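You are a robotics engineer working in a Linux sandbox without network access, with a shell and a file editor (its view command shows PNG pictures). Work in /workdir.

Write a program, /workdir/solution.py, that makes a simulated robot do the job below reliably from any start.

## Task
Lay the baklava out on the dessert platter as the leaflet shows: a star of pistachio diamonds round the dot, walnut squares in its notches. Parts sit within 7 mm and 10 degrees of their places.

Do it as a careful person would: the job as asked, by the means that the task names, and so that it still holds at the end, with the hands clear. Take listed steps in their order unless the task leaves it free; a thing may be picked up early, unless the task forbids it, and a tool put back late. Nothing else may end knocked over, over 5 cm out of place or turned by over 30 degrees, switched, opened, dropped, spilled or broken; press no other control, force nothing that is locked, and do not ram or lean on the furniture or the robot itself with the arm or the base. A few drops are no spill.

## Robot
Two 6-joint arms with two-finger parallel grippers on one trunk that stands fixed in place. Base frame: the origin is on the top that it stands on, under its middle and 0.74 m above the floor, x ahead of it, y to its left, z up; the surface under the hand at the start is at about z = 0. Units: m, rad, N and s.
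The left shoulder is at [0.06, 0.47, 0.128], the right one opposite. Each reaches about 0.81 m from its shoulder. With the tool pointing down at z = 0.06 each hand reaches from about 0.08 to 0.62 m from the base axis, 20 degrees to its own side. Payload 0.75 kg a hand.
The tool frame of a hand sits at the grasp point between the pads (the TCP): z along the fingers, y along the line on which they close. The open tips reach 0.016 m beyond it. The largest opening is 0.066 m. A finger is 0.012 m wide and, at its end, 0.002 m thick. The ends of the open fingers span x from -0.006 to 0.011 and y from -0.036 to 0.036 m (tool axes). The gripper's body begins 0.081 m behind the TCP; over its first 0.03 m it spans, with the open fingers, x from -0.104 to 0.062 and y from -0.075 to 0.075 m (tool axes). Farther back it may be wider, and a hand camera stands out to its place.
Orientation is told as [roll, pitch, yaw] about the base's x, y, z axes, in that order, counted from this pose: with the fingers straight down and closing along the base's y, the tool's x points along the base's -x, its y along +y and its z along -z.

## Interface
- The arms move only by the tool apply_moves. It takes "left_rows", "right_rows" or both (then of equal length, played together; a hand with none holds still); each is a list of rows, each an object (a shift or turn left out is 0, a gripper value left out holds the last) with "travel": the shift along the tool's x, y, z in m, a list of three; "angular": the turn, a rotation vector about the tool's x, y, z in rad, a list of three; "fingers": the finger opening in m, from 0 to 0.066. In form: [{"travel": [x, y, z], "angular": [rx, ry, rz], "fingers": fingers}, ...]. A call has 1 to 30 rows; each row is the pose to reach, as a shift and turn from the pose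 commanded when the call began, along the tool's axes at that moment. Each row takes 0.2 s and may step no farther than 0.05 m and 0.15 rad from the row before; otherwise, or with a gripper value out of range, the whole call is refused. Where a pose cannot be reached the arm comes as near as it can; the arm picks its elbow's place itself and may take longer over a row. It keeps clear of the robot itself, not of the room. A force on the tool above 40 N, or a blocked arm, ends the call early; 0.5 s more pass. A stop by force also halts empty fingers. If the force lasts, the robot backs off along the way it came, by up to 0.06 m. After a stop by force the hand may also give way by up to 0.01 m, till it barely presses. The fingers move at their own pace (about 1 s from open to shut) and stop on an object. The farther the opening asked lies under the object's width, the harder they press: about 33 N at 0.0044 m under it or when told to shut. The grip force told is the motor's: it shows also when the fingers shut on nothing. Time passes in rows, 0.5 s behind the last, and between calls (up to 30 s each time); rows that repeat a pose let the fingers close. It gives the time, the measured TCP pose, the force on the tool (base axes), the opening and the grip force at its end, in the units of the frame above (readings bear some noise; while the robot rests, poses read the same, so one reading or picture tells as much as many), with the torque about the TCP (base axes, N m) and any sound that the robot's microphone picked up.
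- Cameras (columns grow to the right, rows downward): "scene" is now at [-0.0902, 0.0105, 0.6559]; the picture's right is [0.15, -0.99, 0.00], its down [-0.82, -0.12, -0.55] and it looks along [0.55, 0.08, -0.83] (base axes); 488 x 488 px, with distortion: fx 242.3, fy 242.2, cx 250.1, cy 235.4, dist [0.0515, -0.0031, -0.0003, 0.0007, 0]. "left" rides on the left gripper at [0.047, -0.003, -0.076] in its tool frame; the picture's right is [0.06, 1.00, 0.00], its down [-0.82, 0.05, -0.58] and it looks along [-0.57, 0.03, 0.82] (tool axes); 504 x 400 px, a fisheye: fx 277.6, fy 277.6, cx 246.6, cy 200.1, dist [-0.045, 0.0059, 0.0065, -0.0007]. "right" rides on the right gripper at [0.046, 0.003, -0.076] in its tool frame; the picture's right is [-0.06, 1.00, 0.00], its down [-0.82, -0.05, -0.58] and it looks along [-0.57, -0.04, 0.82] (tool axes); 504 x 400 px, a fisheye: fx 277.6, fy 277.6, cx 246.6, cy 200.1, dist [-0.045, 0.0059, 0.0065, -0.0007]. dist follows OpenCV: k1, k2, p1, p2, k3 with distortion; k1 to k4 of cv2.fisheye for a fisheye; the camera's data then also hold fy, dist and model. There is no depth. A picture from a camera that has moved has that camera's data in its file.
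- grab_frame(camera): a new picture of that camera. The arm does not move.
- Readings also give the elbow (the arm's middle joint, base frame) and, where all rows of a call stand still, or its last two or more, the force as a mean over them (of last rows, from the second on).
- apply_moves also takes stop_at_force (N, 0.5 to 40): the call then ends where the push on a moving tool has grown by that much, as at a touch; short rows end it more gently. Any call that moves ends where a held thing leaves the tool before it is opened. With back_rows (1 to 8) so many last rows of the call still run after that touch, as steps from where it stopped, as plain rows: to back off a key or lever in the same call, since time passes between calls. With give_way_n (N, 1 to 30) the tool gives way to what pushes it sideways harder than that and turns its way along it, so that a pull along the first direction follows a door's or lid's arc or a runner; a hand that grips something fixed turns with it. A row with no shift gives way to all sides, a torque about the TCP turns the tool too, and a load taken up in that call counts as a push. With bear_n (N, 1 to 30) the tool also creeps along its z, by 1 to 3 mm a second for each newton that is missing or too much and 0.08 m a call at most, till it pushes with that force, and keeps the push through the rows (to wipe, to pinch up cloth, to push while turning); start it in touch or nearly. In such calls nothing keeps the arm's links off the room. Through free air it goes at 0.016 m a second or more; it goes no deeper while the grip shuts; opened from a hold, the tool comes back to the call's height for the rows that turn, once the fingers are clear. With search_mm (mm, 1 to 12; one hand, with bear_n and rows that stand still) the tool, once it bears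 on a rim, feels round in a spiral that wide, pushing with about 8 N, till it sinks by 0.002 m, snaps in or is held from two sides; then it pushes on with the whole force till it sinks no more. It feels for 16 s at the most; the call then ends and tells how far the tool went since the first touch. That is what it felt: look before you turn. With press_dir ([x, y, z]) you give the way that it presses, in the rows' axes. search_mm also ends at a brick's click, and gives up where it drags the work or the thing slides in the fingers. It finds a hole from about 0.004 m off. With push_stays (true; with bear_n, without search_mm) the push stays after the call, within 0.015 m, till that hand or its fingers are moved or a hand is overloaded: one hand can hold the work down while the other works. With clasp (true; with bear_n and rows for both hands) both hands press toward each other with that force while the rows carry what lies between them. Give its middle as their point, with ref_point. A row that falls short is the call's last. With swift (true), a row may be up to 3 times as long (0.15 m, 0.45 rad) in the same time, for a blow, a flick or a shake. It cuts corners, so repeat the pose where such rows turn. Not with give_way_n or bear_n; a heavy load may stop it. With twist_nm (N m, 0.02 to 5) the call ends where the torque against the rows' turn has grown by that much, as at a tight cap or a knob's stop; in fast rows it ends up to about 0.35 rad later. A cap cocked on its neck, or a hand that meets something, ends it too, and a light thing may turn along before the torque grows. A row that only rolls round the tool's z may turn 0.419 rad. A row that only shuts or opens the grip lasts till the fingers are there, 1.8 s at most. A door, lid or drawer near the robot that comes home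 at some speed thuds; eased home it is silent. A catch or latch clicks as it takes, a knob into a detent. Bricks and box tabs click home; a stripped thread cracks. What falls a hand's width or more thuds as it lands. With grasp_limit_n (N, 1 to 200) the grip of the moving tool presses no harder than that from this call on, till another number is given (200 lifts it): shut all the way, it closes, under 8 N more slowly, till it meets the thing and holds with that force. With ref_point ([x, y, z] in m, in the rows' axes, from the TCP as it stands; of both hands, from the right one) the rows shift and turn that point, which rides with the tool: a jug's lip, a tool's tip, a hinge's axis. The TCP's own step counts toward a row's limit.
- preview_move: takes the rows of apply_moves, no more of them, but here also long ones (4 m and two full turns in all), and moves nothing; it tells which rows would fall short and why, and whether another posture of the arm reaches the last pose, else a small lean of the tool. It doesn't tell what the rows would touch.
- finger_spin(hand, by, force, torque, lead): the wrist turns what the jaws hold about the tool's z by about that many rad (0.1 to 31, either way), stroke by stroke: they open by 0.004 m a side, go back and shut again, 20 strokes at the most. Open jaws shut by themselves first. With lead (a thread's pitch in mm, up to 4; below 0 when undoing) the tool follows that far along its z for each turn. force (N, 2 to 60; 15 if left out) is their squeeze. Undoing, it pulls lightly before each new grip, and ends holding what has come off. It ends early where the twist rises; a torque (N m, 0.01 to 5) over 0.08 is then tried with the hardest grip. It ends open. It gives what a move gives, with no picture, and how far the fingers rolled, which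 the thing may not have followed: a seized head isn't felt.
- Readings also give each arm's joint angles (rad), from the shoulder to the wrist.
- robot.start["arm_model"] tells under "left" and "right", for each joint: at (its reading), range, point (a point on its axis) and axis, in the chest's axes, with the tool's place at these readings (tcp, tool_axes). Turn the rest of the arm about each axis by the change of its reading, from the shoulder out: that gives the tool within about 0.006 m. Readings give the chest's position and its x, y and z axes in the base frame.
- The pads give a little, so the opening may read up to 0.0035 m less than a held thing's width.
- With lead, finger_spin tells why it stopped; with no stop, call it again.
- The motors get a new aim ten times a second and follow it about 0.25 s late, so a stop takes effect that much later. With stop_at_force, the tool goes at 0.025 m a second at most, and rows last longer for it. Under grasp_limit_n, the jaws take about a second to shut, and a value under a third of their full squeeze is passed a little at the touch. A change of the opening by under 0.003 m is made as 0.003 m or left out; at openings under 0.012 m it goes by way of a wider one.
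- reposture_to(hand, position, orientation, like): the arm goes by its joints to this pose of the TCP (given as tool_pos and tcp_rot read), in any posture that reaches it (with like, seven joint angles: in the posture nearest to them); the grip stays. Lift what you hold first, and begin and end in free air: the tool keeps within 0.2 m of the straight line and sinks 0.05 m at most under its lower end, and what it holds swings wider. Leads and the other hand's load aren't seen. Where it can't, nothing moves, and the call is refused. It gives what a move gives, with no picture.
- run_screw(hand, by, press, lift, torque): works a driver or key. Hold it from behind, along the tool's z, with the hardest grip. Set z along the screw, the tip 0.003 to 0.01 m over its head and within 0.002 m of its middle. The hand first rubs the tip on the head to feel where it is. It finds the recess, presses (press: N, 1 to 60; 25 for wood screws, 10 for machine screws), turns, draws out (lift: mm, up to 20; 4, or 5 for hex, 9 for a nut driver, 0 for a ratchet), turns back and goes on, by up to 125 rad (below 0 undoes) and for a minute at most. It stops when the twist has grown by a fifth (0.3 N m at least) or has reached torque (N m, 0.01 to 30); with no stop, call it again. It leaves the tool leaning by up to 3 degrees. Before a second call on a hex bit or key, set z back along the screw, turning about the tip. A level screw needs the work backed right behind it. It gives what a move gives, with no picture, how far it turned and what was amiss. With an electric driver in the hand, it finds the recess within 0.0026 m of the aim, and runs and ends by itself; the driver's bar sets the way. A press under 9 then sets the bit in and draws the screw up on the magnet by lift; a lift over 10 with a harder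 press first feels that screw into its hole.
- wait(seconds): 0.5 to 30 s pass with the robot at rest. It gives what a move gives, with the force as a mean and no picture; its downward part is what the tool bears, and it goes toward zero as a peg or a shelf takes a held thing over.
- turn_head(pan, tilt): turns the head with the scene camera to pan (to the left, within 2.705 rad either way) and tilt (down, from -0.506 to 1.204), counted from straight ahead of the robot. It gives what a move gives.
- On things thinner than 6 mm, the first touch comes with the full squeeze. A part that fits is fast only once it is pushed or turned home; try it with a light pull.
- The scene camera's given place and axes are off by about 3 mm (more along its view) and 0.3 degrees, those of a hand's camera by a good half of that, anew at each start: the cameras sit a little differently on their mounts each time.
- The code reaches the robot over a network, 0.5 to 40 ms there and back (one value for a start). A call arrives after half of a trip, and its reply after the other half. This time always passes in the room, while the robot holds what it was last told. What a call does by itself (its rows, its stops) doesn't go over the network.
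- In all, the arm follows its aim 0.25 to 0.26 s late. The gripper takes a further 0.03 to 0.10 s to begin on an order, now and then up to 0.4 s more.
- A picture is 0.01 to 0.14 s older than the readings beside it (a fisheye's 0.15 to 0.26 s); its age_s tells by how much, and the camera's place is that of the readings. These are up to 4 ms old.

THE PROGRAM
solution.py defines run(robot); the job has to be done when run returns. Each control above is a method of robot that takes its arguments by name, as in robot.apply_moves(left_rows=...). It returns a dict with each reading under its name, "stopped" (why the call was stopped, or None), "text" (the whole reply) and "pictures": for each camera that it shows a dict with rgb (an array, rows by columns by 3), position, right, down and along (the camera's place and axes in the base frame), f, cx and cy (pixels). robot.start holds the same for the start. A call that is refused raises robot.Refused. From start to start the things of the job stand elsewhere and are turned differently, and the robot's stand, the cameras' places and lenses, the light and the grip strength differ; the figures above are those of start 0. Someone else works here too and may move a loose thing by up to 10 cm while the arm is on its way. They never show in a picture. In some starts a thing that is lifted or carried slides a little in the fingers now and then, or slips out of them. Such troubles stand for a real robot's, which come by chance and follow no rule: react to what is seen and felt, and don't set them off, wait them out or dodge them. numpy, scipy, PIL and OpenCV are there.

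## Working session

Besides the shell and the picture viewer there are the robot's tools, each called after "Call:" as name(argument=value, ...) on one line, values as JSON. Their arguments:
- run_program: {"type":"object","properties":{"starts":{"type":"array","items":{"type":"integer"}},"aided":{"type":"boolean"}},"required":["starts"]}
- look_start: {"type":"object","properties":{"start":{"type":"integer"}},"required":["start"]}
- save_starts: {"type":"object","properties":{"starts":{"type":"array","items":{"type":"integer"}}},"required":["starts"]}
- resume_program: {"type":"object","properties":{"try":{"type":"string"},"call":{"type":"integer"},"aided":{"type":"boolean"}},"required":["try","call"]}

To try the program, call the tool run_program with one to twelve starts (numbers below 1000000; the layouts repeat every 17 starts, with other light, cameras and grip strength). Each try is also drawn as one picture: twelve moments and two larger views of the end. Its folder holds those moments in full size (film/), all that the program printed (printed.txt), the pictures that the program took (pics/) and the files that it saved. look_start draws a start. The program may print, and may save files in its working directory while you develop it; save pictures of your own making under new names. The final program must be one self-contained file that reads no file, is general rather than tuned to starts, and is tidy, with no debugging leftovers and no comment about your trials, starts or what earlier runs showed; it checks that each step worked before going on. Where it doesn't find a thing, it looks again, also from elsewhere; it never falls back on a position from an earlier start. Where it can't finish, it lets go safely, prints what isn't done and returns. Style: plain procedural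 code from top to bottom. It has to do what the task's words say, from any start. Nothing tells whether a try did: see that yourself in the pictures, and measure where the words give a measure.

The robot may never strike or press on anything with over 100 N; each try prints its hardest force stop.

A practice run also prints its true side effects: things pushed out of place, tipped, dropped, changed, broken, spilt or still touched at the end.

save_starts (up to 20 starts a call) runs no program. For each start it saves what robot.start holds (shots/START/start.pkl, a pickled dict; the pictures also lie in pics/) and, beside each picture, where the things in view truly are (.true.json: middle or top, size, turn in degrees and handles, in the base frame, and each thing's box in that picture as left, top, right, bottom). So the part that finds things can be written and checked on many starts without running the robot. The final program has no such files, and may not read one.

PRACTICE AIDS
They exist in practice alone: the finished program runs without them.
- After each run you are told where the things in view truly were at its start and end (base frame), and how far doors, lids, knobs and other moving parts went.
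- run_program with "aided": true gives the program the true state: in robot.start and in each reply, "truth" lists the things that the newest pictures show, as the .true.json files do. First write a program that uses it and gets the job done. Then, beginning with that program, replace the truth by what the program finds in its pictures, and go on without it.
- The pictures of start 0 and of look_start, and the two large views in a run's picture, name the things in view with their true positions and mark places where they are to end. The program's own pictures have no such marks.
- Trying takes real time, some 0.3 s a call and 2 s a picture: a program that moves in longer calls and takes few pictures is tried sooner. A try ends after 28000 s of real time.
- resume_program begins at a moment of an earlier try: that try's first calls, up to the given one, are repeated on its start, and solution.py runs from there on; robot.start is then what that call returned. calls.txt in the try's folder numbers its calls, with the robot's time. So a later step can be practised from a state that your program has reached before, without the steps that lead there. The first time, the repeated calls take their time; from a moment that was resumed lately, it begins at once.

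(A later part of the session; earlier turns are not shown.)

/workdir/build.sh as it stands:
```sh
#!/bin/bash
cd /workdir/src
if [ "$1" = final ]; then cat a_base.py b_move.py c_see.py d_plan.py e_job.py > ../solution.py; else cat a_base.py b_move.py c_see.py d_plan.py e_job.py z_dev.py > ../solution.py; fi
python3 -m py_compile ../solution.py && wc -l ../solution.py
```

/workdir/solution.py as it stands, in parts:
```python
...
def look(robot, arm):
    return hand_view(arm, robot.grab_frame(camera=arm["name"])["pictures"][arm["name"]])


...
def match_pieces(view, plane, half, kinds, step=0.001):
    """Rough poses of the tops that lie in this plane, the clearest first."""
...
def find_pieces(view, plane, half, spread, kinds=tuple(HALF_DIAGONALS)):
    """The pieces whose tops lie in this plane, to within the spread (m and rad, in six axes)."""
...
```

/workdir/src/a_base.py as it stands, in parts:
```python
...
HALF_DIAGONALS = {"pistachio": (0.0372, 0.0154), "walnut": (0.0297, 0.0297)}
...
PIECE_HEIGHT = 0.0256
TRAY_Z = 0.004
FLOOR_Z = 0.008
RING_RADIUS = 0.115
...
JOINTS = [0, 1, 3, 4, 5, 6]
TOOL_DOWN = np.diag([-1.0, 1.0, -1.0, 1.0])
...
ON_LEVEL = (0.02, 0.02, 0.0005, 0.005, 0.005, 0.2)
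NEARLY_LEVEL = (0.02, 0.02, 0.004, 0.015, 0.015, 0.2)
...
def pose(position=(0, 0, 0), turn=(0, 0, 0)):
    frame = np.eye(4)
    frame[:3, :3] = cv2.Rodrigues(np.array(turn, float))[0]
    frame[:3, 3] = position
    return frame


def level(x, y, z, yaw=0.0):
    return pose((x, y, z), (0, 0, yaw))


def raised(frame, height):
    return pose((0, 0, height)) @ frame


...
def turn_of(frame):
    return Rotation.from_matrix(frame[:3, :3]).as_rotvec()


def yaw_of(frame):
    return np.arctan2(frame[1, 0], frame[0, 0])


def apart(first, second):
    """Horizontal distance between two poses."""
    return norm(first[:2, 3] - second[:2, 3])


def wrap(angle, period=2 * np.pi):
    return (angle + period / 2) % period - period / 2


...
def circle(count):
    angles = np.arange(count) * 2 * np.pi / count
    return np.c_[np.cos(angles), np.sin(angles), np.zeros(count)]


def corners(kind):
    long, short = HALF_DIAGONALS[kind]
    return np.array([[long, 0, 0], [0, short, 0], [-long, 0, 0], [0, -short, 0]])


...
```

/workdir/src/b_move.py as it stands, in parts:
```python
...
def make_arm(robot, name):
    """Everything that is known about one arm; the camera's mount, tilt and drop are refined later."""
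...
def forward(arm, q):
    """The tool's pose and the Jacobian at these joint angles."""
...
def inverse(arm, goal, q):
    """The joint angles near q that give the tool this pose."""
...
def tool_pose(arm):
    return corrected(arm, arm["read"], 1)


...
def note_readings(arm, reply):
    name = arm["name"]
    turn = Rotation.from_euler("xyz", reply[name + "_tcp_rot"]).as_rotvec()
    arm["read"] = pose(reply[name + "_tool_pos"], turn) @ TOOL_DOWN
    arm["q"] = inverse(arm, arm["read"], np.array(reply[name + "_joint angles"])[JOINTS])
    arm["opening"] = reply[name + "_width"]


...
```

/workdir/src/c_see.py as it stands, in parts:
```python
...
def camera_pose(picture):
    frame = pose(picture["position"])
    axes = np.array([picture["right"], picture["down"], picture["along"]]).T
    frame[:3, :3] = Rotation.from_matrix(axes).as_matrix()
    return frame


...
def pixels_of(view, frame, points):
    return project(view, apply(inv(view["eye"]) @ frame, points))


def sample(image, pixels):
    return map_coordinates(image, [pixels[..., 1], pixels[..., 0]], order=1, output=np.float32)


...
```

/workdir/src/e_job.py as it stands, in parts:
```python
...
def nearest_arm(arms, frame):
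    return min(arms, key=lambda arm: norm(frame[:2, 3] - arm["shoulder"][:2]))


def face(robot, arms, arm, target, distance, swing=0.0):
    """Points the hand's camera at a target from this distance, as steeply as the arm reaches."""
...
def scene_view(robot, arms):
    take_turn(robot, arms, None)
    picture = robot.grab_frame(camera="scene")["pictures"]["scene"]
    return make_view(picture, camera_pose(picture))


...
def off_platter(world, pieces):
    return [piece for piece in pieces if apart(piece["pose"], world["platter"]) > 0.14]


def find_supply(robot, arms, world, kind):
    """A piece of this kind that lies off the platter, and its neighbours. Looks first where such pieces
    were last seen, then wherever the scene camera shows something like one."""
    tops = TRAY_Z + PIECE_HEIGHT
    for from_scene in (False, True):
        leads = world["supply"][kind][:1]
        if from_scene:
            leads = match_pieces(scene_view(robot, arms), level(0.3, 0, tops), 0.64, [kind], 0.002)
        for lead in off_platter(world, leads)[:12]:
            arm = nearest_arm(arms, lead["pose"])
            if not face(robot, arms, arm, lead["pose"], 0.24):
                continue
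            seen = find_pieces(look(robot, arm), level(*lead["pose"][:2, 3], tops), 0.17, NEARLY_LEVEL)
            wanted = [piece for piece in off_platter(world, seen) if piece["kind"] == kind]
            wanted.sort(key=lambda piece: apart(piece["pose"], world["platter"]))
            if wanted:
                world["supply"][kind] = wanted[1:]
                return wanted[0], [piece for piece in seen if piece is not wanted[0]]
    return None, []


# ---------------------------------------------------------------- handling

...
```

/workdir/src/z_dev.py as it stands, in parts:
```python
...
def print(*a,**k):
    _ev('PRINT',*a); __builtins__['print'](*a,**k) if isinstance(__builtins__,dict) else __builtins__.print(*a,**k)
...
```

```bash
cd /workdir/src && python3 - <<'EOF'
s=open('e_job.py').read()
a=s.index('def find_supply'); b=s.index('# ---------------------------------------------------------------- handling')
s=s[:a]+'''def scene_leads(robot, arms, kind):
    """Where the scene camera shows something like a piece; what looks most like this kind comes first."""
    leads = []
    for lead in match_pieces(scene_view(robot, arms), level(0.3, 0, TRAY_TOPS), 0.64, HALF_DIAGONALS, 0.002):
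        if all(apart(lead["pose"], other["pose"]) > 0.03 for other in leads):
            leads.append(lead)
    return sorted(leads, key=lambda lead: -lead["score"] * (2 if lead["kind"] == kind else 1))


def find_supply(robot, arms, world, kind):
    """A piece of this kind that lies off the platter, and its neighbours. Looks first where such pieces
    were last seen, then wherever the scene camera shows something like one."""
    for from_scene in (False, True):
        leads = off_platter(world, scene_leads(robot, arms, kind) if from_scene else world["supply"][kind][:1])
        for _ in range(12):
            if not leads:
                break
            target = level(*leads.pop(0)["pose"][:2, 3], TRAY_TOPS)
            arm = nearest_arm(arms, target)
            if not face(robot, arms, arm, target, 0.24):
                continue
            seen = find_pieces(look(robot, arm), target, 0.17, NEARLY_LEVEL)
            wanted = [piece for piece in off_platter(world, seen) if piece["kind"] == kind]
            wanted.sort(key=lambda piece: apart(piece["pose"], world["platter"]))
            if wanted:
                world["supply"][kind] = wanted[1:]
                return wanted[0], [piece for piece in seen if piece is not wanted[0]]
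            leads = [lead for lead in leads if all(apart(lead["pose"], piece["pose"]) > 0.03 for piece in seen)]
    return None, []


'''+s[b:]
open('e_job.py','w').write(s)
s=open('a_base.py').read()
s=s.replace("TRAY_Z = 0.004\n","TRAY_TOPS = 0.004 + PIECE_HEIGHT\n")
open('a_base.py','w').write(s)
EOF
/workdir/build.sh
cat > /workdir/replay.py <<'EOF'
"""replay.py RUN : runs the present source against the logged replies (as long as the calls are of the same kind)."""
import pickle,sys,cv2,numpy as np
def load(run):
    D=pickle.load(open(f'/workdir/runs/{run}/log.pkl','rb'))
    for n,k,o in D['log']:
        for p in o.get('pictures',{}).values():
            if p['rgb'].ndim<3: p['rgb']=cv2.imdecode(p['rgb'],1)
    return D
def source(dev=False):
    return ''.join(open(f'/workdir/src/{n}.py').read() for n in ('a_base','b_move','c_see','d_plan','e_job')+(('z_dev',) if dev else ()))
class Fake:
    def __init__(s,D): s.start=D['start']; s.log=D['log']; s.i=0
    def __getattr__(s,n):
        def f(**k):
            m,_,o=s.log[s.i]; s.i+=1
            if m!=n: raise RuntimeError(f'call {s.i}: wanted {n}, log has {m}')
            return o
        return f
if __name__=='__main__':
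    g={'_REPLAY':'/workdir/v/events.txt'}; exec(compile(source(True),'solution.py','exec'),g); g['run'](Fake(load(sys.argv[1])))
EOF
```

```text
1090 ../solution.py
```

Call:
run_program(starts=[9], aided=true)

```text
start 9: the program ran to its end; ended at 198 s after 107 calls; force stops 0; side effects: none; picture: runs/006_start9/film.png
truly, at the start (base frame, m): dessert platter middle [0.295, -0.01, 0.008], turned 90.0 degrees; pistachio baklava middle [0.241, 0.375, 0.018], turned -101.0 degrees; pistachio baklava middle [0.218, 0.272, 0.018], turned -102.0 degrees; pistachio baklava middle [0.311, 0.363, 0.018], turned -106.0 degrees; pistachio baklava middle [0.292, 0.255, 0.018], turned -104.0 degrees; pistachio baklava middle [0.387, 0.348, 0.018], turned -97.0 degrees; pistachio baklava middle [0.364, 0.241, 0.018], turned -101.0 degrees; pistachio baklava middle [0.456, 0.333, 0.018], turned -101.0 degrees; pistachio baklava middle [0.439, 0.229, 0.018], turned -105.0 degrees; walnut baklava middle [0.2, -0.239, 0.018], turned -95.0 degrees; walnut baklava middle [0.197, -0.323, 0.018], turned -97.0 degrees; walnut baklava middle [0.271, -0.242, 0.018], turned -92.0 degrees; walnut baklava middle [0.268, -0.324, 0.018], turned -94.0 degrees; walnut baklava middle [0.346, -0.246, 0.018], turned -96.0 degrees; walnut baklava middle [0.343, -0.328, 0.018], turned -89.0 degrees; walnut baklava middle [0.42, -0.247, 0.018], turned -89.0 degrees
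truly, at the end (base frame, m): dessert platter middle [0.295, -0.01, 0.008], turned 90.0 degrees; pistachio baklava middle [0.241, 0.375, 0.018], turned -101.0 degrees; pistachio baklava middle [0.218, 0.272, 0.018], turned -102.0 degrees; pistachio baklava middle [0.311, 0.363, 0.018], turned -106.0 degrees; pistachio baklava middle [0.252, -0.011, 0.022], turned -177.0 degrees; pistachio baklava middle [0.387, 0.348, 0.018], turned -97.0 degrees; pistachio baklava middle [0.295, -0.051, 0.022], turned -88.0 degrees; pistachio baklava middle [0.456, 0.333, 0.018], turned -101.0 degrees; pistachio baklava middle [0.338, -0.007, 0.022], turned 2.0 degrees; walnut baklava middle [0.2, -0.239, 0.018], turned -95.0 degrees; walnut baklava middle [0.197, -0.323, 0.018], turned -97.0 degrees; walnut baklava middle [0.271, -0.242, 0.018], turned -92.0 degrees; walnut baklava middle [0.268, -0.324, 0.018], turned -94.0 degrees; walnut baklava middle [0.346, -0.246, 0.018], turned -96.0 degrees; walnut baklava middle [0.343, -0.328, 0.018], turned -89.0 degrees; walnut baklava middle [0.42, -0.247, 0.018], turned -89.0 degrees
no plan
calls 107 pics 30 sim 198.0 cpu 18 stops []
n=3 yaw 2.8 p181:0.6/0 p1:0.9/1 p268:2.0/1
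```

```bash
cd /workdir; cut -c1-170 runs/006_start9/events.txt | awk 'NR<=62 || NR>=118'
```

```text
5 travel right True goal [296.6, -30.1, 142.2] err [1.0, 0.1, 0.0] rot [-0.1, 0.1, -0.0] w 0.0661 t 10.6
6 calibrate_mount right True [48.9, 3.6, -77.6]
6 measure_platter right True [289.4, -8.5, 8.0] tilt [-3.2, 1.5] drop 3.1
8 travel right True goal [320.0, -469.9, 220.0] err [-0.6, 0.0, -3.4] rot [-0.1, 0.6, 0.2] w 0.0661 t 18.1
10 travel left True goal [283.7, 9.7, 142.3] err [1.2, -0.1, -0.5] rot [0.0, -0.1, 0.1] w 0.0661 t 25.6
11 calibrate_mount left True [45.8, -3.1, -75.5]
11 measure_platter left True [301.6, -7.1, 8.0] tilt [-3.2, -1.6] drop -2.7
12 travel left True goal [286.3, 29.9, 209.6] err [-0.4, -0.6, -0.3] rot [-0.0, 0.3, 0.0] w 0.0661 t 27.6
13 measure_platter left True [302.5, -7.4, 8.0] tilt [-3.1, -1.4] drop -0.9
13 survey True n=0 yaw 0.0 
15 travel left True goal [320.0, 470.1, 220.0] err [-0.1, 0.5, -0.2] rot [0.2, 0.1, -0.2] w 0.0661 t 36.5
17 travel left True goal [228.9, 388.1, 183.4] err [0.2, 0.1, 0.4] rot [-0.2, 0.2, 0.0] w 0.0661 t 43.3
18 find_supply pistachio [362.3, 253.5, 35.9] around 6
18 plan_move left lean -8 place [-0.0, -42.7, 25.6] direct
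20 travel left True goal [362.6, 251.4, 85.8] err [-2.5, 0.2, -0.5] rot [0.3, 0.1, -0.4] w 0.042 t 50.6
21 follow [365.2, 245.9, 30.0] moved [2.9, -7.6, -5.9] rot [0.1, -0.1, -0.7] n [-0.6, 0.6]
22 travel left True goal [365.5, 243.8, 42.0] err [-0.2, -0.0, -0.8] rot [0.2, 0.1, -0.3] w 0.042 t 53.3
23 follow [364.7, 245.5, 29.4] moved [-0.5, -0.4, -0.7] rot [-0.3, -0.0, -0.3] n [-0.6, 0.9]
24 travel left True goal [365.0, 243.5, 37.3] err [-0.0, -0.2, 0.1] rot [0.0, 0.1, -0.1] w 0.042 t 55.3
25 follow [364.6, 245.3, 29.7] moved [-0.1, -0.2, 0.3] rot [-0.2, -0.0, -0.1] n [-0.6, 1.1]
26 set_fingers 0.0000 -> 0.028 at [364.6, 242.9, 37.1]
27 travel left True goal [364.6, 242.9, 79.1] err [0.0, -1.1, 0.7] rot [0.0, 0.2, 0.1] w 0.028 t 59.4
27 pick True
29 travel left True goal [303.3, -52.1, 83.5] err [0.2, 0.3, -1.2] rot [0.2, 0.3, -0.1] w 0.028 t 68.1
30 follow [303.8, -51.8, 72.5] moved [1.2, -2.1, -1.9] rot [0.6, 0.6, -0.6] n [0.9, -0.9]
30 measure_platter left True [300.4, -8.1, 8.0] tilt [-3.2, -1.7] drop -2.9
31 travel left True goal [299.9, -50.6, 84.3] err [-0.4, 0.4, 0.6] rot [0.1, 0.1, -0.1] w 0.028 t 70.4
32 travel left True goal [299.9, -50.6, 55.4] err [0.4, 0.3, 2.8] rot [-0.1, -0.0, 0.2] w 0.028 t 72.1
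33 travel left True goal [299.9, -50.6, 55.4] err [0.7, -0.4, -1.4] rot [-0.0, -0.0, -0.0] w 0.028 t 73.2
34 travel left True goal [299.9, -50.6, 55.4] err [1.3, -1.9, -0.1] rot [-0.5, -0.2, 0.0] w 0.028 t 74.3
35 travel left True goal [299.9, -50.6, 55.4] err [0.1, 0.3, 1.0] rot [-0.1, 0.0, -0.1] w 0.028 t 75.5
36 follow [300.4, -50.4, 46.7] moved [-0.0, 0.1, 0.1] rot [-0.1, 0.3, -0.1] n [0.3, 0.1]
36 measure_platter left True [300.5, -7.9, 8.0] tilt [-3.2, -1.7] drop -2.8
37 travel left True goal [300.0, -50.5, 43.3] err [-0.2, -0.5, 2.6] rot [-0.3, 0.2, -0.1] w 0.028 t 77.2
38 travel left True goal [300.0, -50.5, 43.3] err [0.8, -1.2, 0.4] rot [-0.2, -0.4, -0.1] w 0.028 t 78.3
39 travel left True goal [300.0, -50.5, 43.3] err [0.0, 0.1, 0.1] rot [0.1, 0.2, 0.3] w 0.028 t 79.5
40 follow [300.4, -50.3, 34.0] moved [-0.1, 0.2, 0.3] rot [0.2, 0.3, 0.1] n [0.5, -0.3]
40 measure_platter left True [300.4, -7.9, 8.0] tilt [-3.1, -1.7] drop -2.6
40 put_down True
41 set_fingers 0.0315 -> 0.0311 at [299.9, -50.8, 43.3]
42 travel left True goal [299.9, -50.8, 85.3] err [-0.2, 0.9, -2.1] rot [0.5, 0.2, -0.1] w 0.0311 t 82.6
43 travel left True goal [285.2, 29.2, 209.6] err [0.5, 0.0, -1.0] rot [-0.5, -0.2, -0.0] w 0.0661 t 85.1
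44 measure_platter left True [302.5, -7.3, 8.0] tilt [-3.1, -1.5] drop -2.2
44 survey True n=1 yaw 1.7 p269:1.2/0
46 travel left True goal [278.2, 283.5, 183.4] err [1.6, -1.6, -0.1] rot [0.3, -0.0, -0.3] w 0.0661 t 92.5
47 find_supply pistachio [298.6, 260.0, 30.6] around 4
47 plan_move left lean 0 place [-42.7, 0.0, 25.6] direct
48 travel left True goal [299.2, 256.2, 80.1] err [-1.2, -0.0, -2.1] rot [0.3, 0.4, 0.4] w 0.042 t 97.0
49 follow [296.9, 259.3, 31.2] moved [-1.7, -0.6, 0.7] rot [0.1, -0.1, -1.2] n [0.1, -0.0]
50 travel left True goal [297.4, 255.6, 42.7] err [0.8, -0.2, 0.5] rot [-0.2, -0.0, 0.8] w 0.042 t 99.5
51 follow [296.2, 259.5, 32.3] moved [-0.8, 0.2, 1.1] rot [-0.1, -0.0, -0.1] n [0.0, 0.1]
52 travel left True goal [296.6, 255.8, 39.8] err [0.1, -0.1, 0.5] rot [-0.1, 0.1, 0.1] w 0.042 t 101.4
53 follow [296.2, 259.6, 32.6] moved [-0.0, 0.1, 0.3] rot [-0.2, -0.1, 0.2] n [-0.0, 0.2]
54 set_fingers 0.0000 -> 0.028 at [296.4, 255.5, 40.3]
55 travel left True goal [296.4, 255.5, 82.3] err [0.0, -0.9, 1.7] rot [0.1, 0.3, 0.1] w 0.028 t 105.5
55 pick True
57 travel left True goal [256.4, -10.1, 83.1] err [-0.2, -0.3, -0.3] rot [-0.2, 0.0, -0.0] w 0.028 t 113.5
58 follow [258.8, -9.6, 73.1] moved [-0.9, -0.7, -2.1] rot [0.5, 0.1, 0.1] n [0.1, -0.3]
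58 measure_platter left True [301.5, -7.7, 8.0] tilt [-3.6, -1.6] drop -2.2
59 travel left True goal [256.2, -9.7, 55.2] err [-0.1, -0.6, -0.7] rot [0.2, 0.2, -0.1] w 0.028 t 116.3
60 travel left True goal [256.2, -9.7, 55.2] err [0.3, 0.2, -1.4] rot [-0.1, -0.0, -0.2] w 0.028 t 117.4
61 travel left True goal [256.2, -9.7, 55.2] err [0.5, -0.5, 1.2] rot [-0.0, -0.2, 0.1] w 0.028 t 118.5
107 travel left True goal [320.0, 470.1, 220.0] err [-1.1, 0.0, -3.9] rot [-0.2, 0.9, -0.6] w 0.0661 t 198.0
```

View /workdir/runs/006_start9/film.png

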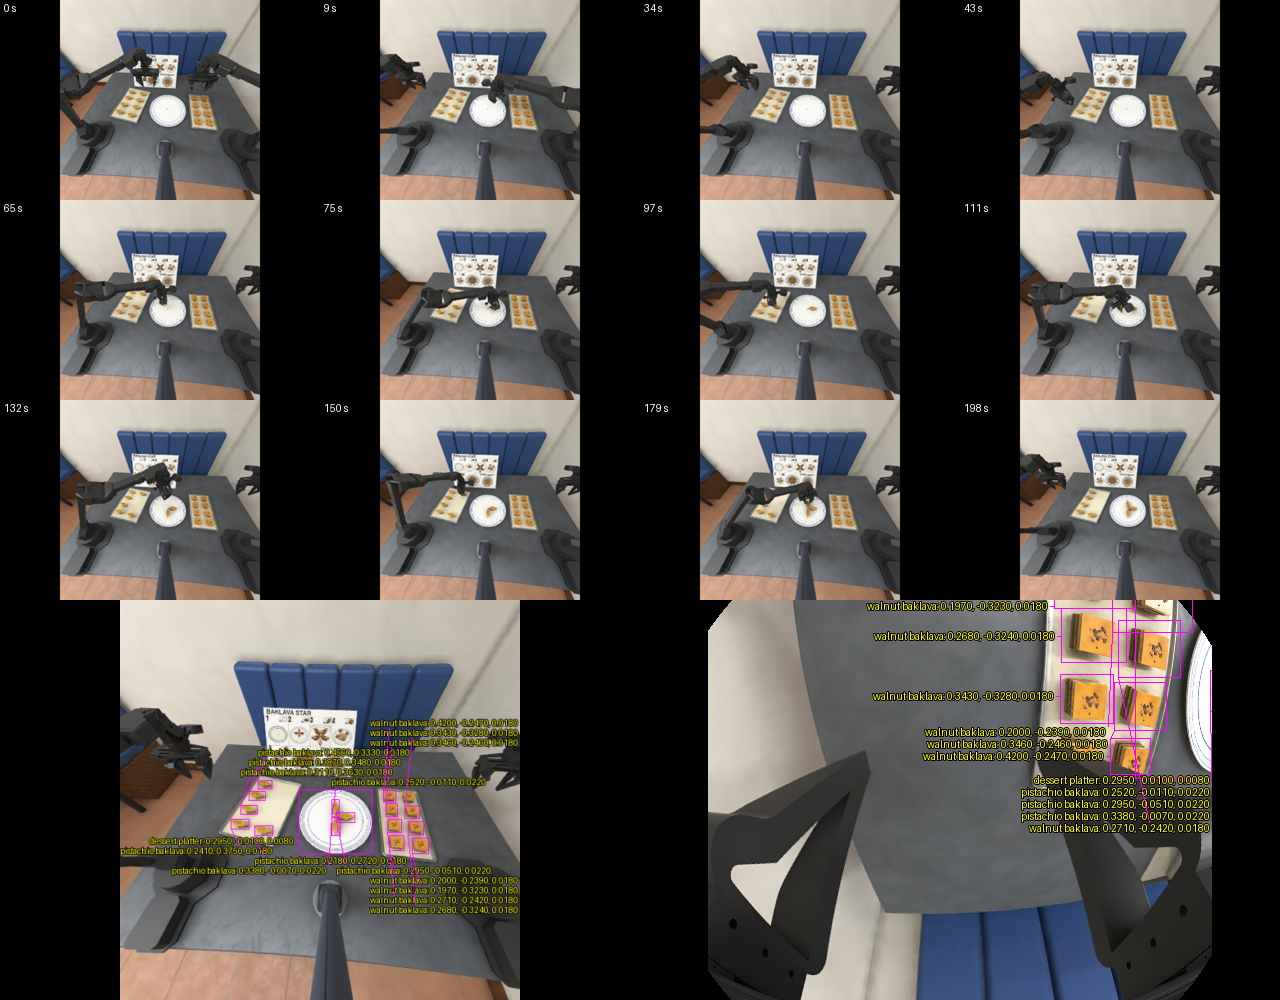

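```bash
cd /workdir; cut -c1-170 runs/006_start9/events.txt | tail -14; cat > t3.py <<'EOF'
from replay import *
exec(source())
np.set_printoptions(precision=1,suppress=True,linewidth=220)
D=load(sys.argv[1]); rb=Fake(D); arms={h:make_arm(rb,h) for h in ('left','right')}
lo,hi=int(sys.argv[2]),int(sys.argv[3])
for i,(n,k,o) in enumerate(D['log']):
    if n=='reposture_to':
        a=arms[k['hand']]; a['aim']=pose(k['position'],Rotation.from_euler('xyz',k['orientation']).as_rotvec())@TOOL_DOWN; note_readings(a,o); a['qc']=inverse(a,a['aim'],a['q'])
    if n=='apply_moves':
        h='left' if 'left_rows' in k else 'right'; a=arms[h]; r=k[h+'_rows'][-1]; q0=a['q']; c0=a['qc']
        a['aim']=a['aim']@pose(r['travel'],r.get('angular',(0,0,0))); note_readings(a,o); a['qc']=inverse(a,a['aim'],a['q'])
        if lo<=i+1<=hi: print(i+1,len(k[h+'_rows']),'dcmd',(a['qc']-c0)*1000,'dq',(a['q']-q0)*1000,'e',(a['q']-a['qc'])*1000)
EOF
python3 t3.py 006_start9 29 70
```

```text
98 travel left True goal [346.4, -4.2, 41.3] err [0.1, -0.7, 0.4] rot [-0.0, -0.1, -0.0] w 0.028 t 177.3
99 follow [343.3, -6.1, 34.4] moved [0.1, 0.0, 0.4] rot [-0.4, 0.4, -0.0] n [0.2, 0.4]
99 measure_platter left True [300.2, -7.3, 8.0] tilt [-3.4, -1.4] drop -1.8
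99 put_down True
100 set_fingers 0.0315 -> 0.0311 at [346.3, -4.6, 41.9]
101 travel left True goal [346.3, -4.6, 83.9] err [-0.4, -0.3, 0.7] rot [-0.0, 0.1, 0.3] w 0.0311 t 180.4
102 travel left True goal [285.1, 29.8, 209.6] err [-0.7, -0.4, 0.5] rot [-0.3, -0.1, 0.0] w 0.0661 t 185.7
103 measure_platter left True [302.8, -7.4, 8.0] tilt [-3.0, -1.5] drop -1.8
103 survey True n=3 yaw 2.8 p181:0.6/0 p1:0.9/1 p268:2.0/1
104 travel left True goal [541.4, 170.0, 174.8] err [-1.1, 1.3, 1.4] rot [0.2, 0.2, -0.0] w 0.0661 t 190.0
105 find_supply pistachio [642.1, 117.0, 35.4] around 2
105 plan_move None
105 PRINT no plan
107 travel left True goal [320.0, 470.1, 220.0] err [-1.1, 0.0, -3.9] rot [-0.2, 0.9, -0.6] w 0.0661 t 198.0
29 14 dcmd [ 111.7  268.  -481.   -29.7  201.5  184.6] dq [ 110.4  274.9 -494.4  -29.3  216.8  185.9] e [-5.9 14.1 11.2  3.3  8.7 -7.5]
31 4 dcmd [  9.2 -54.5  63.  -13.2 -34.5  23.1] dq [  9.6 -31.5  57.5 -13.3 -40.3  22.1] e [-5.4 37.1  5.7  3.3  3.  -8.5]
32 6 dcmd [ -5.7  44.5  62.2  -1.8 -82.2   6.3] dq [ -0.7  14.5  63.3  -2.6 -81.5   8.7] e [-0.5  7.2  6.8  2.5  3.7 -6.2]
33 3 dcmd [ -0.    4.7  -7.1   4.2  -2.6 -12.6] dq [-0.1  8.5 -1.7  0.3 -5.  -2.9] e [-0.7 10.9 12.2 -1.5  1.4  3.6]
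34 3 dcmd [  0.  -29.3   2.9  -0.   -2.    5.8] dq [ 0.  -0.7 -2.4  0.  -4.9  0.3] e [-0.6 39.6  7.  -1.5 -1.5 -1.9]
35 3 dcmd [ 0.  -1.5  2.9 -0.   7.3  0. ] dq [ 0.  -5.3  5.4  1.2  7.8 -1.8] e [-0.6 35.7  9.5 -0.3 -1.  -3.7]
37 5 dcmd [  7.3  37.8  21.6 -10.1 -37.3  11.3] dq [  1.2   7.8  21.1  -1.9 -32.7   4.7] e [ -6.6   5.7   9.1   7.9   3.5 -10.3]
38 3 dcmd [ 0.9  3.8 -1.7 -4.2  2.2  3. ] dq [  2.4   4.    0.7 -10.7  -7.6   4.3] e [-5.2  5.9 11.5  1.4 -6.2 -9. ]
39 3 dcmd [-12.1 -14.6   0.   11.6   2.1  -6.9] dq [-1.7  1.8 -3.3  6.6 11.   4.4] e [ 5.2 22.3  8.1 -3.6  2.6  2.3]
41 3 dcmd [ 5.3  1.  -2.5 -3.  -0.1  5. ] dq [ 0.  -0.4  0.6  1.1 -2.2 -1.2] e [-0.  20.8 11.2  0.5  0.5 -3.9]
42 6 dcmd [ -0.2 -42.9 -92.2   7.  117.8 -15.8] dq [ -0.3 -23.2 -92.3   2.2 124.1  -9.6] e [-0.2 40.5 11.1 -4.4  6.8  2.3]
43 10 dcmd [ -45.6 -217.8  -34.2    7.6  403.4    3. ] dq [ -41.1 -233.4  -12.7    8.4  380.9    2.5] e [  4.3  24.9  32.6  -3.6 -15.8   1.8]
45 24 dcmd [-354.9 -702.7 1081.1   -4.9 -349.    37.5] dq [-358.3 -711.5 1050.9    0.8 -334.1   33.7] e [ 0.9 16.1  2.4  2.  -0.9 -1.9]
46 4 dcmd [-20.1 -17.5  20.8  -0.1  -2.9  -7.4] dq [-12.7 -15.2  18.3  -5.    1.8  -4.1] e [ 8.3 18.4 -0.  -2.9  3.8  1.4]
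48 16 dcmd [  26.6  237.5  120.6    0.9 -341.5 -674.7] dq [  14.9  224.6  124.     2.2 -341.5 -665.7] e [-3.4  5.4  3.4 -1.5  3.8 10.4]
50 9 dcmd [  -0.6   64.8   58.2   -8.3 -128.1    7.5] dq [   2.8   62.3   57.7   -7.7 -130.7   -0.8] e [ 0.   3.   2.9 -0.9  1.1  2.1]
52 6 dcmd [  0.7   4.5   7.9   1.2 -10.6 -14.6] dq [  1.3   3.2   7.7   2.   -9.8 -13.3] e [ 0.6  1.7  2.8 -0.1  2.   3.4]
54 3 dcmd [ -1.2  -9.  -11.7   2.3   6.7  -0.8] dq [ 0.6  0.1 -0.1  0.9  0.6 -1.9] e [ 2.5 10.8 14.3 -1.5 -4.2  2.3]
55 6 dcmd [  0.1 -88.2 -76.4   8.6 152.9 -17.4] dq [  0.4 -78.8 -72.1   8.6 155.3 -10.5] e [ 2.8 20.2 18.6 -1.5 -1.8  9.2]
56 24 dcmd [ 381.7  474.5 -677.3   -1.7  213.3 -637.5] dq [ 374.6  459.9 -673.8    3.2  210.4 -640.8] e [-4.4  5.5 22.2  3.3 -4.8  5.8]
57 11 dcmd [  59.9  171.5 -297.    -0.7  120.9 -212.6] dq [  60.8  171.1 -291.9   -4.5  115.5 -209.1] e [ -3.6   5.1  27.3  -0.5 -10.2   9.3]
59 6 dcmd [  2.8  19.3  82.3  -9.1 -92.6  17.4] dq [  2.8  24.1  53.7  -8.  -77.2   6.9] e [-3.5 10.  -1.3  0.6  5.3 -1.2]
60 3 dcmd [ -5.6 -30.3   4.4  -1.   -2.7   0.9] dq [ -0.4  -5.5  12.3  -2.6 -11.8  -1.3] e [ 1.7 34.8  6.6 -0.9 -3.8 -3.4]
61 3 dcmd [ -0.   26.8 -26.5   2.3  13.5   1.9] dq [ 0.9 -0.3 -8.4 -1.9  8.1  4.8] e [ 2.6  7.8 24.7 -5.2 -9.2 -0.6]
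62 3 dcmd [ -0.    1.   21.1   2.6  -3.2 -12.2] dq [-0.4  0.7  7.1  2.5  1.8 -5.5] e [ 2.2  7.4 10.7 -5.2 -4.3  6.1]
64 3 dcmd [  9.4 -33.9  12.8 -10.9 -21.5  19.1] dq [ 1.9 -4.4  0.4 -0.8 -8.9  1.9] e [ -5.3  37.   -1.7   4.9   8.3 -11.1]
65 3 dcmd [ 1.4 -1.7  9.  -4.5 -8.4  8. ] dq [  2.2  -5.6  16.2  -7.8 -16.3  13.9] e [-4.5 33.1  5.5  1.6  0.5 -5.2]
66 4 dcmd [ -6.4  40.3  12.2   8.3 -22.7 -13.8] dq [  0.   14.4  11.4   1.9 -22.2  -2.7] e [ 2.   7.2  4.7 -4.9  1.   6. ]
68 3 dcmd [  0.5 -13.3 -10.1  -3.4   5.    5.9] dq [-0.8 -0.4 -0.1  2.6  6.2 -1.5] e [ 0.7 20.1 14.7  1.1  2.2 -1.4]
69 6 dcmd [ -1.  -51.1 -87.3   8.4 127.1 -15.8] dq [  1.2 -40.3 -75.9   4.8 116.8  -7.3] e [ 3.  30.9 26.2 -2.5 -8.2  7.1]
70 24 dcmd [ -93.5  -65.1 -257.    -2.1  356.5 1519. ] dq [ -93.8  -84.9 -269.2    1.6  366.4 1504.3] e [ 2.7 11.1 14.   1.2  1.8 -7.5]
```

```bash
cd /workdir; cat > t4.py <<'EOF'
from replay import *
exec(source())
np.set_printoptions(precision=2,suppress=True,linewidth=220)
D=load(sys.argv[1]); rb=Fake(D); arms={h:make_arm(rb,h) for h in ('left','right')}
a=arms['left']; A=[];B=[];C=[]
six=lambda T,U: np.r_[(T-U)[:3,3],turn_of(T@inv(U))]*1000
for i,(n,k,o) in enumerate(D['log']):
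    if 'time_s' in o:
        note_readings(a,o); qj=np.array(o['left_joint angles'])[JOINTS]; F=forward(a,qj)[0]; A.append(six(a['read'],F))
        if i in (30,31,32,33,34): print(o['left_joint angles'],o['left_tool_pos'],o['left_tcp_rot'],o['left_elbow'],o['chest position'])
    elif k['camera']=='left':
        c=camera_pose(o['pictures']['left'])@inv(a['mount']); B.append(six(c,F)); C.append(six(c,a['read']))
for n,X in (('read-fk',A),('cam-fk',B),('cam-read',C)): print(n,np.mean(X,0),np.std(X,0))
print(np.array(A[20:36]))
print(np.array(B[5:16]))
print(D['log'][31][2]['text'])
EOF
python3 t4.py 006_start9
```

```text
[1.159, 0.756, 0.0, 0.899, -0.058, 1.365, -0.007] [0.2995, -0.0502, 0.082] [0.06, -0.122, -1.177] [0.1598, 0.242, 0.3052] [0.0, 0.0001, 0.1281]
[1.159, 0.773, 0.0, 0.96, -0.061, 1.285, 0.003] [0.3003, -0.0503, 0.0553] [0.061, -0.126, -1.173] [0.1612, 0.2389, 0.3012] [0.0, 0.0001, 0.1281]
[1.159, 0.78, 0.0, 0.96, -0.063, 1.278, 0.0] [0.3006, -0.051, 0.0511] [0.061, -0.124, -1.176] [0.161, 0.2379, 0.2999] [0.0, 0.0001, 0.1281]
[1.159, 0.777, 0.0, 0.962, -0.063, 1.271, 0.0] [0.3012, -0.0525, 0.0524] [0.061, -0.132, -1.176] [0.161, 0.2379, 0.2999] [0.0, 0.0001, 0.1281]
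[1.159, 0.773, 0.0, 0.965, -0.061, 1.279, 0.0] [0.3, -0.0503, 0.0535] [0.06, -0.124, -1.177] [0.1611, 0.2389, 0.3011] [0.0, 0.0001, 0.1281]
read-fk [ 0.07 -0.04 -0.13  0.12 -0.07  0.39] [0.26 0.25 0.35 1.01 1.04 0.99]
cam-fk [ 0.16  0.27  0.02 -0.96 -2.28  0.91] [0.31 0.21 0.33 1.37 1.21 0.89]
cam-read [ 0.11  0.28  0.18 -1.29 -2.24  0.34] [0.16 0.18 0.15 1.44 1.1  0.67]
[[ 0.06 -0.25 -0.41  0.12 -1.09  0.44]
 [ 0.33 -0.    0.29 -1.41 -1.5  -0.26]
 [-0.05 -0.05 -0.09 -0.66  1.28  0.46]
 [ 0.13 -0.52 -0.05 -0.69  1.34  0.89]
 [ 0.07 -0.04 -0.05  0.67  0.8  -1.06]
 [ 0.41  0.23 -0.01 -0.28  0.73  1.35]
 [-0.23  0.09 -0.79  0.98  0.55  0.1 ]
 [ 0.3   0.08  0.05  0.46  0.01  2.25]
 [ 0.33 -0.12  0.43 -0.46 -0.38  1.06]
 [ 0.44 -0.    0.02 -0.68 -0.47 -0.26]
 [ 0.11 -0.16 -0.19 -0.69 -1.13  0.41]
 [-0.06  0.09 -0.08 -0.59 -0.52  0.44]
 [ 0.15  0.19 -0.4   0.75  0.85  1.13]
 [ 0.1  -0.43 -0.42  0.03  1.48  2.1 ]
 [-0.33 -0.19  0.04  1.13 -0.59 -0.99]
 [-0.27  0.03 -0.32 -0.31  2.59  1.87]]
[[ 0.03 -0.11  0.08 -1.67 -3.04  0.14]
 [ 0.57  0.33  0.52 -2.02 -4.41  1.82]
 [-0.1   0.2   0.19 -0.97 -2.26  0.74]
 [ 0.47  0.24  0.12 -1.19 -3.15  2.45]
 [ 0.04  0.27  0.17 -1.29 -3.24  1.41]
 [ 0.16  0.5  -0.16  0.79 -2.42  1.45]
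 [ 0.33  0.12 -0.15 -1.81 -2.06  1.25]
 [-0.19  0.26 -0.18 -0.88 -2.63 -0.91]
 [ 0.03  0.59 -0.07 -1.23 -1.8   1.15]
 [ 0.02  0.07 -0.03 -4.   -0.75  0.99]
 [ 0.43  0.27  0.25 -2.7  -1.42 -0.14]]
time_s: 72.1
left_tool_pos: [0.3003, -0.0503, 0.0553]
left_tcp_rot: [0.061, -0.126, -1.173]
left_ft_force: [0.0, -1.4, 2.2]
left_ft_torque: [0.07, 0.07, -0.05]
left_width: 0.028
left_finger_force: 2.4
left_joint angles: [1.159, 0.773, 0.0, 0.96, -0.061, 1.285, 0.003]
left_elbow: [0.1612, 0.2389, 0.3012]
right_tool_pos: [0.3206, -0.4708, 0.2228]
right_tcp_rot: [0.054, -0.028, 0.0]
right_ft_force: [-0.1, 0.3, 0.7]
right_ft_torque: [-0.04, -0.01, 0.02]
right_width: 0.0661
right_finger_force: 0.0
right_joint angles: [-0.044, -0.342, 0.0, 1.941, 0.054, 1.517, -0.047]
right_elbow: [0.016, -0.4681, 0.431]
left joints allow a turn about the tool's z of: [2.967, -2.967]
chest position: [0.0, 0.0001, 0.1281]
chest axes: [[1.0, 0.0, 0.0], [0.0, 1.0, 0.0], [0.0, 0.0, 1.0]]
head pan, tilt: [0.061, 0.897]
```

```bash
cd /workdir; cat > views.py <<'EOF'
"""collect(run): replays a log and gives every hand view with the state at that time."""
from replay import *
import copy
def views(run,g):
    D=load(run); rb=Fake(D); arms={h:g['make_arm'](rb,h) for h in ('left','right')}; out=[]; done=set()
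    w={'platter':g['level'](*D['start']['truth'][0]['centre'][:2],0.008) if 'truth' in D['start'] else g['match_platter'](g['make_view'](p:=[o for n,k,o in D['log'] if k.get('camera')=='scene'][0]['pictures']['scene'],g['camera_pose'](p)),g['level'](0.35,0,0),0.3)}
    for i,(n,k,o) in enumerate(D['log']):
        if 'time_s' in o:
            for a in arms.values(): g['note_readings'](a,o)
        elif k['camera']!='scene':
            a=arms[k['camera']]; p=o['pictures'][k['camera']]
            if a['name'] not in done: g['calibrate_mount'](a,p); done.add(a['name'])
            v=g['hand_view'](a,p); near=g['apart'](g['tool_pose'](a),w['platter'])<0.2 and (a['opening']<0.05 or a['read'][2,3]>0.1)
            ok=near and g['apart'](g['tool_pose'](a),w['platter'])<(0.13 if a['read'][2,3]<0.12 else 0.2) and g['measure_platter'](a,v,w,g['UNKNOWN'])
            out.append(dict(i=i+1,arm=copy.deepcopy(a),view=v,ok=ok,platter=w['platter'].copy(),rgb=p['rgb'],truth=o.get('truth')))
    return out
EOF
cat > t5.py <<'EOF'
from views import *
exec(source())
np.set_printoptions(precision=2,suppress=True,linewidth=220)
V=views('006_start9',globals()); ims=[]
for e in V:
    if e['i'] in (18,47,105,103,99,23) or (72<e['i']<78):
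        v=e['view']; t=level(*(tool_pose(e['arm'])@pose((-0.03,0,0.15 if e['arm']['opening']>0.06 else 0)))[:2,3],TRAY_TOPS)
        P=find_pieces(v,t,0.17,NEARLY_LEVEL); im=e['rgb'][...,::-1].copy()
        for p in P:
            u=pixels_of(v,p['pose'],corners(p['kind'])); cv2.polylines(im,[np.round(u*8).astype('i4')],True,(255,0,0),1,cv2.LINE_AA,3); cv2.putText(im,f"{p['support']:.2f}",tuple(u[0].astype(int)),0,0.45,(0,0,255),1)
        cv2.putText(im,str(e['i']),(5,390),0,0.6,(0,255,0),2); ims.append(im)
ims=ims[:8]+[0*ims[0]]*(8-len(ims))
cv2.imwrite('v/a.png',np.vstack([np.hstack(ims[i:i+4]) for i in range(0,8,4)]))
a=np.arange(896)*2*np.pi/896; rr=np.arange(0.128,0.148,0.001)
T56=np.array([.01,.06,.21,.39,.2,.16,.04,.22,.23,.07,.18,.26,.09,.15,.11,.67,.19,.01,0,0])*np.exp(1j*np.radians([100,101,101,96,86,-82,-93,100,94,25,7,5,-172,-174,11,5,7,4,98,24]))
T32=np.array([0,.03,.09,.22,.22,.15,.22,.35,.42,.42,.39,.3,.19,.17,.16,.12,.02,0,0,.01])*np.exp(1j*np.radians(55))
for e in V:
    if not e['ok']: continue
    v=e['view']; X=circle(896)*rr[:,None,None]+[0,0,1]*(0.005+0.3*(rr-0.138))[:,None,None]
    px=pixels_of(v,e['platter'],X); red=sample(v['red'],px); ok=((sample(v['clear'],px)>0.99)&(sample(v['golden'],px)<0.35)).all(0)
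    ok=cv2.erode(ok[None].astype('u1'),np.ones((1,17),'u1'))[0]>0
    F=np.fft.rfft((red/(cv2.blur(red,(16,1))+1)-1)*ok,axis=1)/ok.sum()
    z=[F[:,k]@T.conj() for k,T in ((56,T56),(32,T32))]
    P=[p for p in find_pieces(v,raised(e['platter'],PIECE_HEIGHT),0.17,ON_LEVEL) if p['support']>0.8 and apart(p['pose'],e['platter'])<0.1]
    print(e['i'],round(e['arm']['read'][2,3],3),round(ok.mean(),2),[(round(-np.degrees(np.angle(x))/k,2),round(abs(x),3)) for x,k in zip(z,(56,32))],np.array([np.degrees(wrap(yaw_of(p['pose']),np.pi/4)) for p in P]))
EOF
python3 t5.py | sed 's/np.float64//g'
```

```text
6 0.142 0.52 [((1.29), (0.102)), ((1.67), (0.032))] []
11 0.142 0.52 [((0.77), (0.074)), ((0.85), (0.033))] []
13 0.207 0.61 [((1.47), (0.054)), ((1.49), (0.033))] []
30 0.081 0.25 [((0.7), (0.133)), ((0.78), (0.032))] []
36 0.054 0.14 [((0.19), (0.145)), ((0.96), (0.042))] []
40 0.041 0.08 [((0.11), (0.128)), ((1.59), (0.042))] [0.29]
44 0.206 0.61 [((1.4), (0.051)), ((1.6), (0.031))] [1.65]
58 0.081 0.3 [((0.24), (0.142)), ((0.29), (0.041))] [0.75]
63 0.052 0.16 [((0.07), (0.123)), ((1.49), (0.023))] [0.67]
67 0.041 0.08 [((0.04), (0.129)), ((1.44), (0.03))] [0.96]
72 0.209 0.62 [((1.45), (0.051)), ((1.51), (0.032))] [1.91 2.74]
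88 0.083 0.3 [((0.84), (0.123)), ((0.99), (0.034))] []
96 0.051 0.17 [((0.58), (0.148)), ((1.34), (0.032))] []
99 0.04 0.08 [((0.46), (0.146)), ((2.2), (0.044))] []
103 0.208 0.61 [((1.49), (0.05)), ((1.54), (0.029))] [1.46 3.34 2.79]
```

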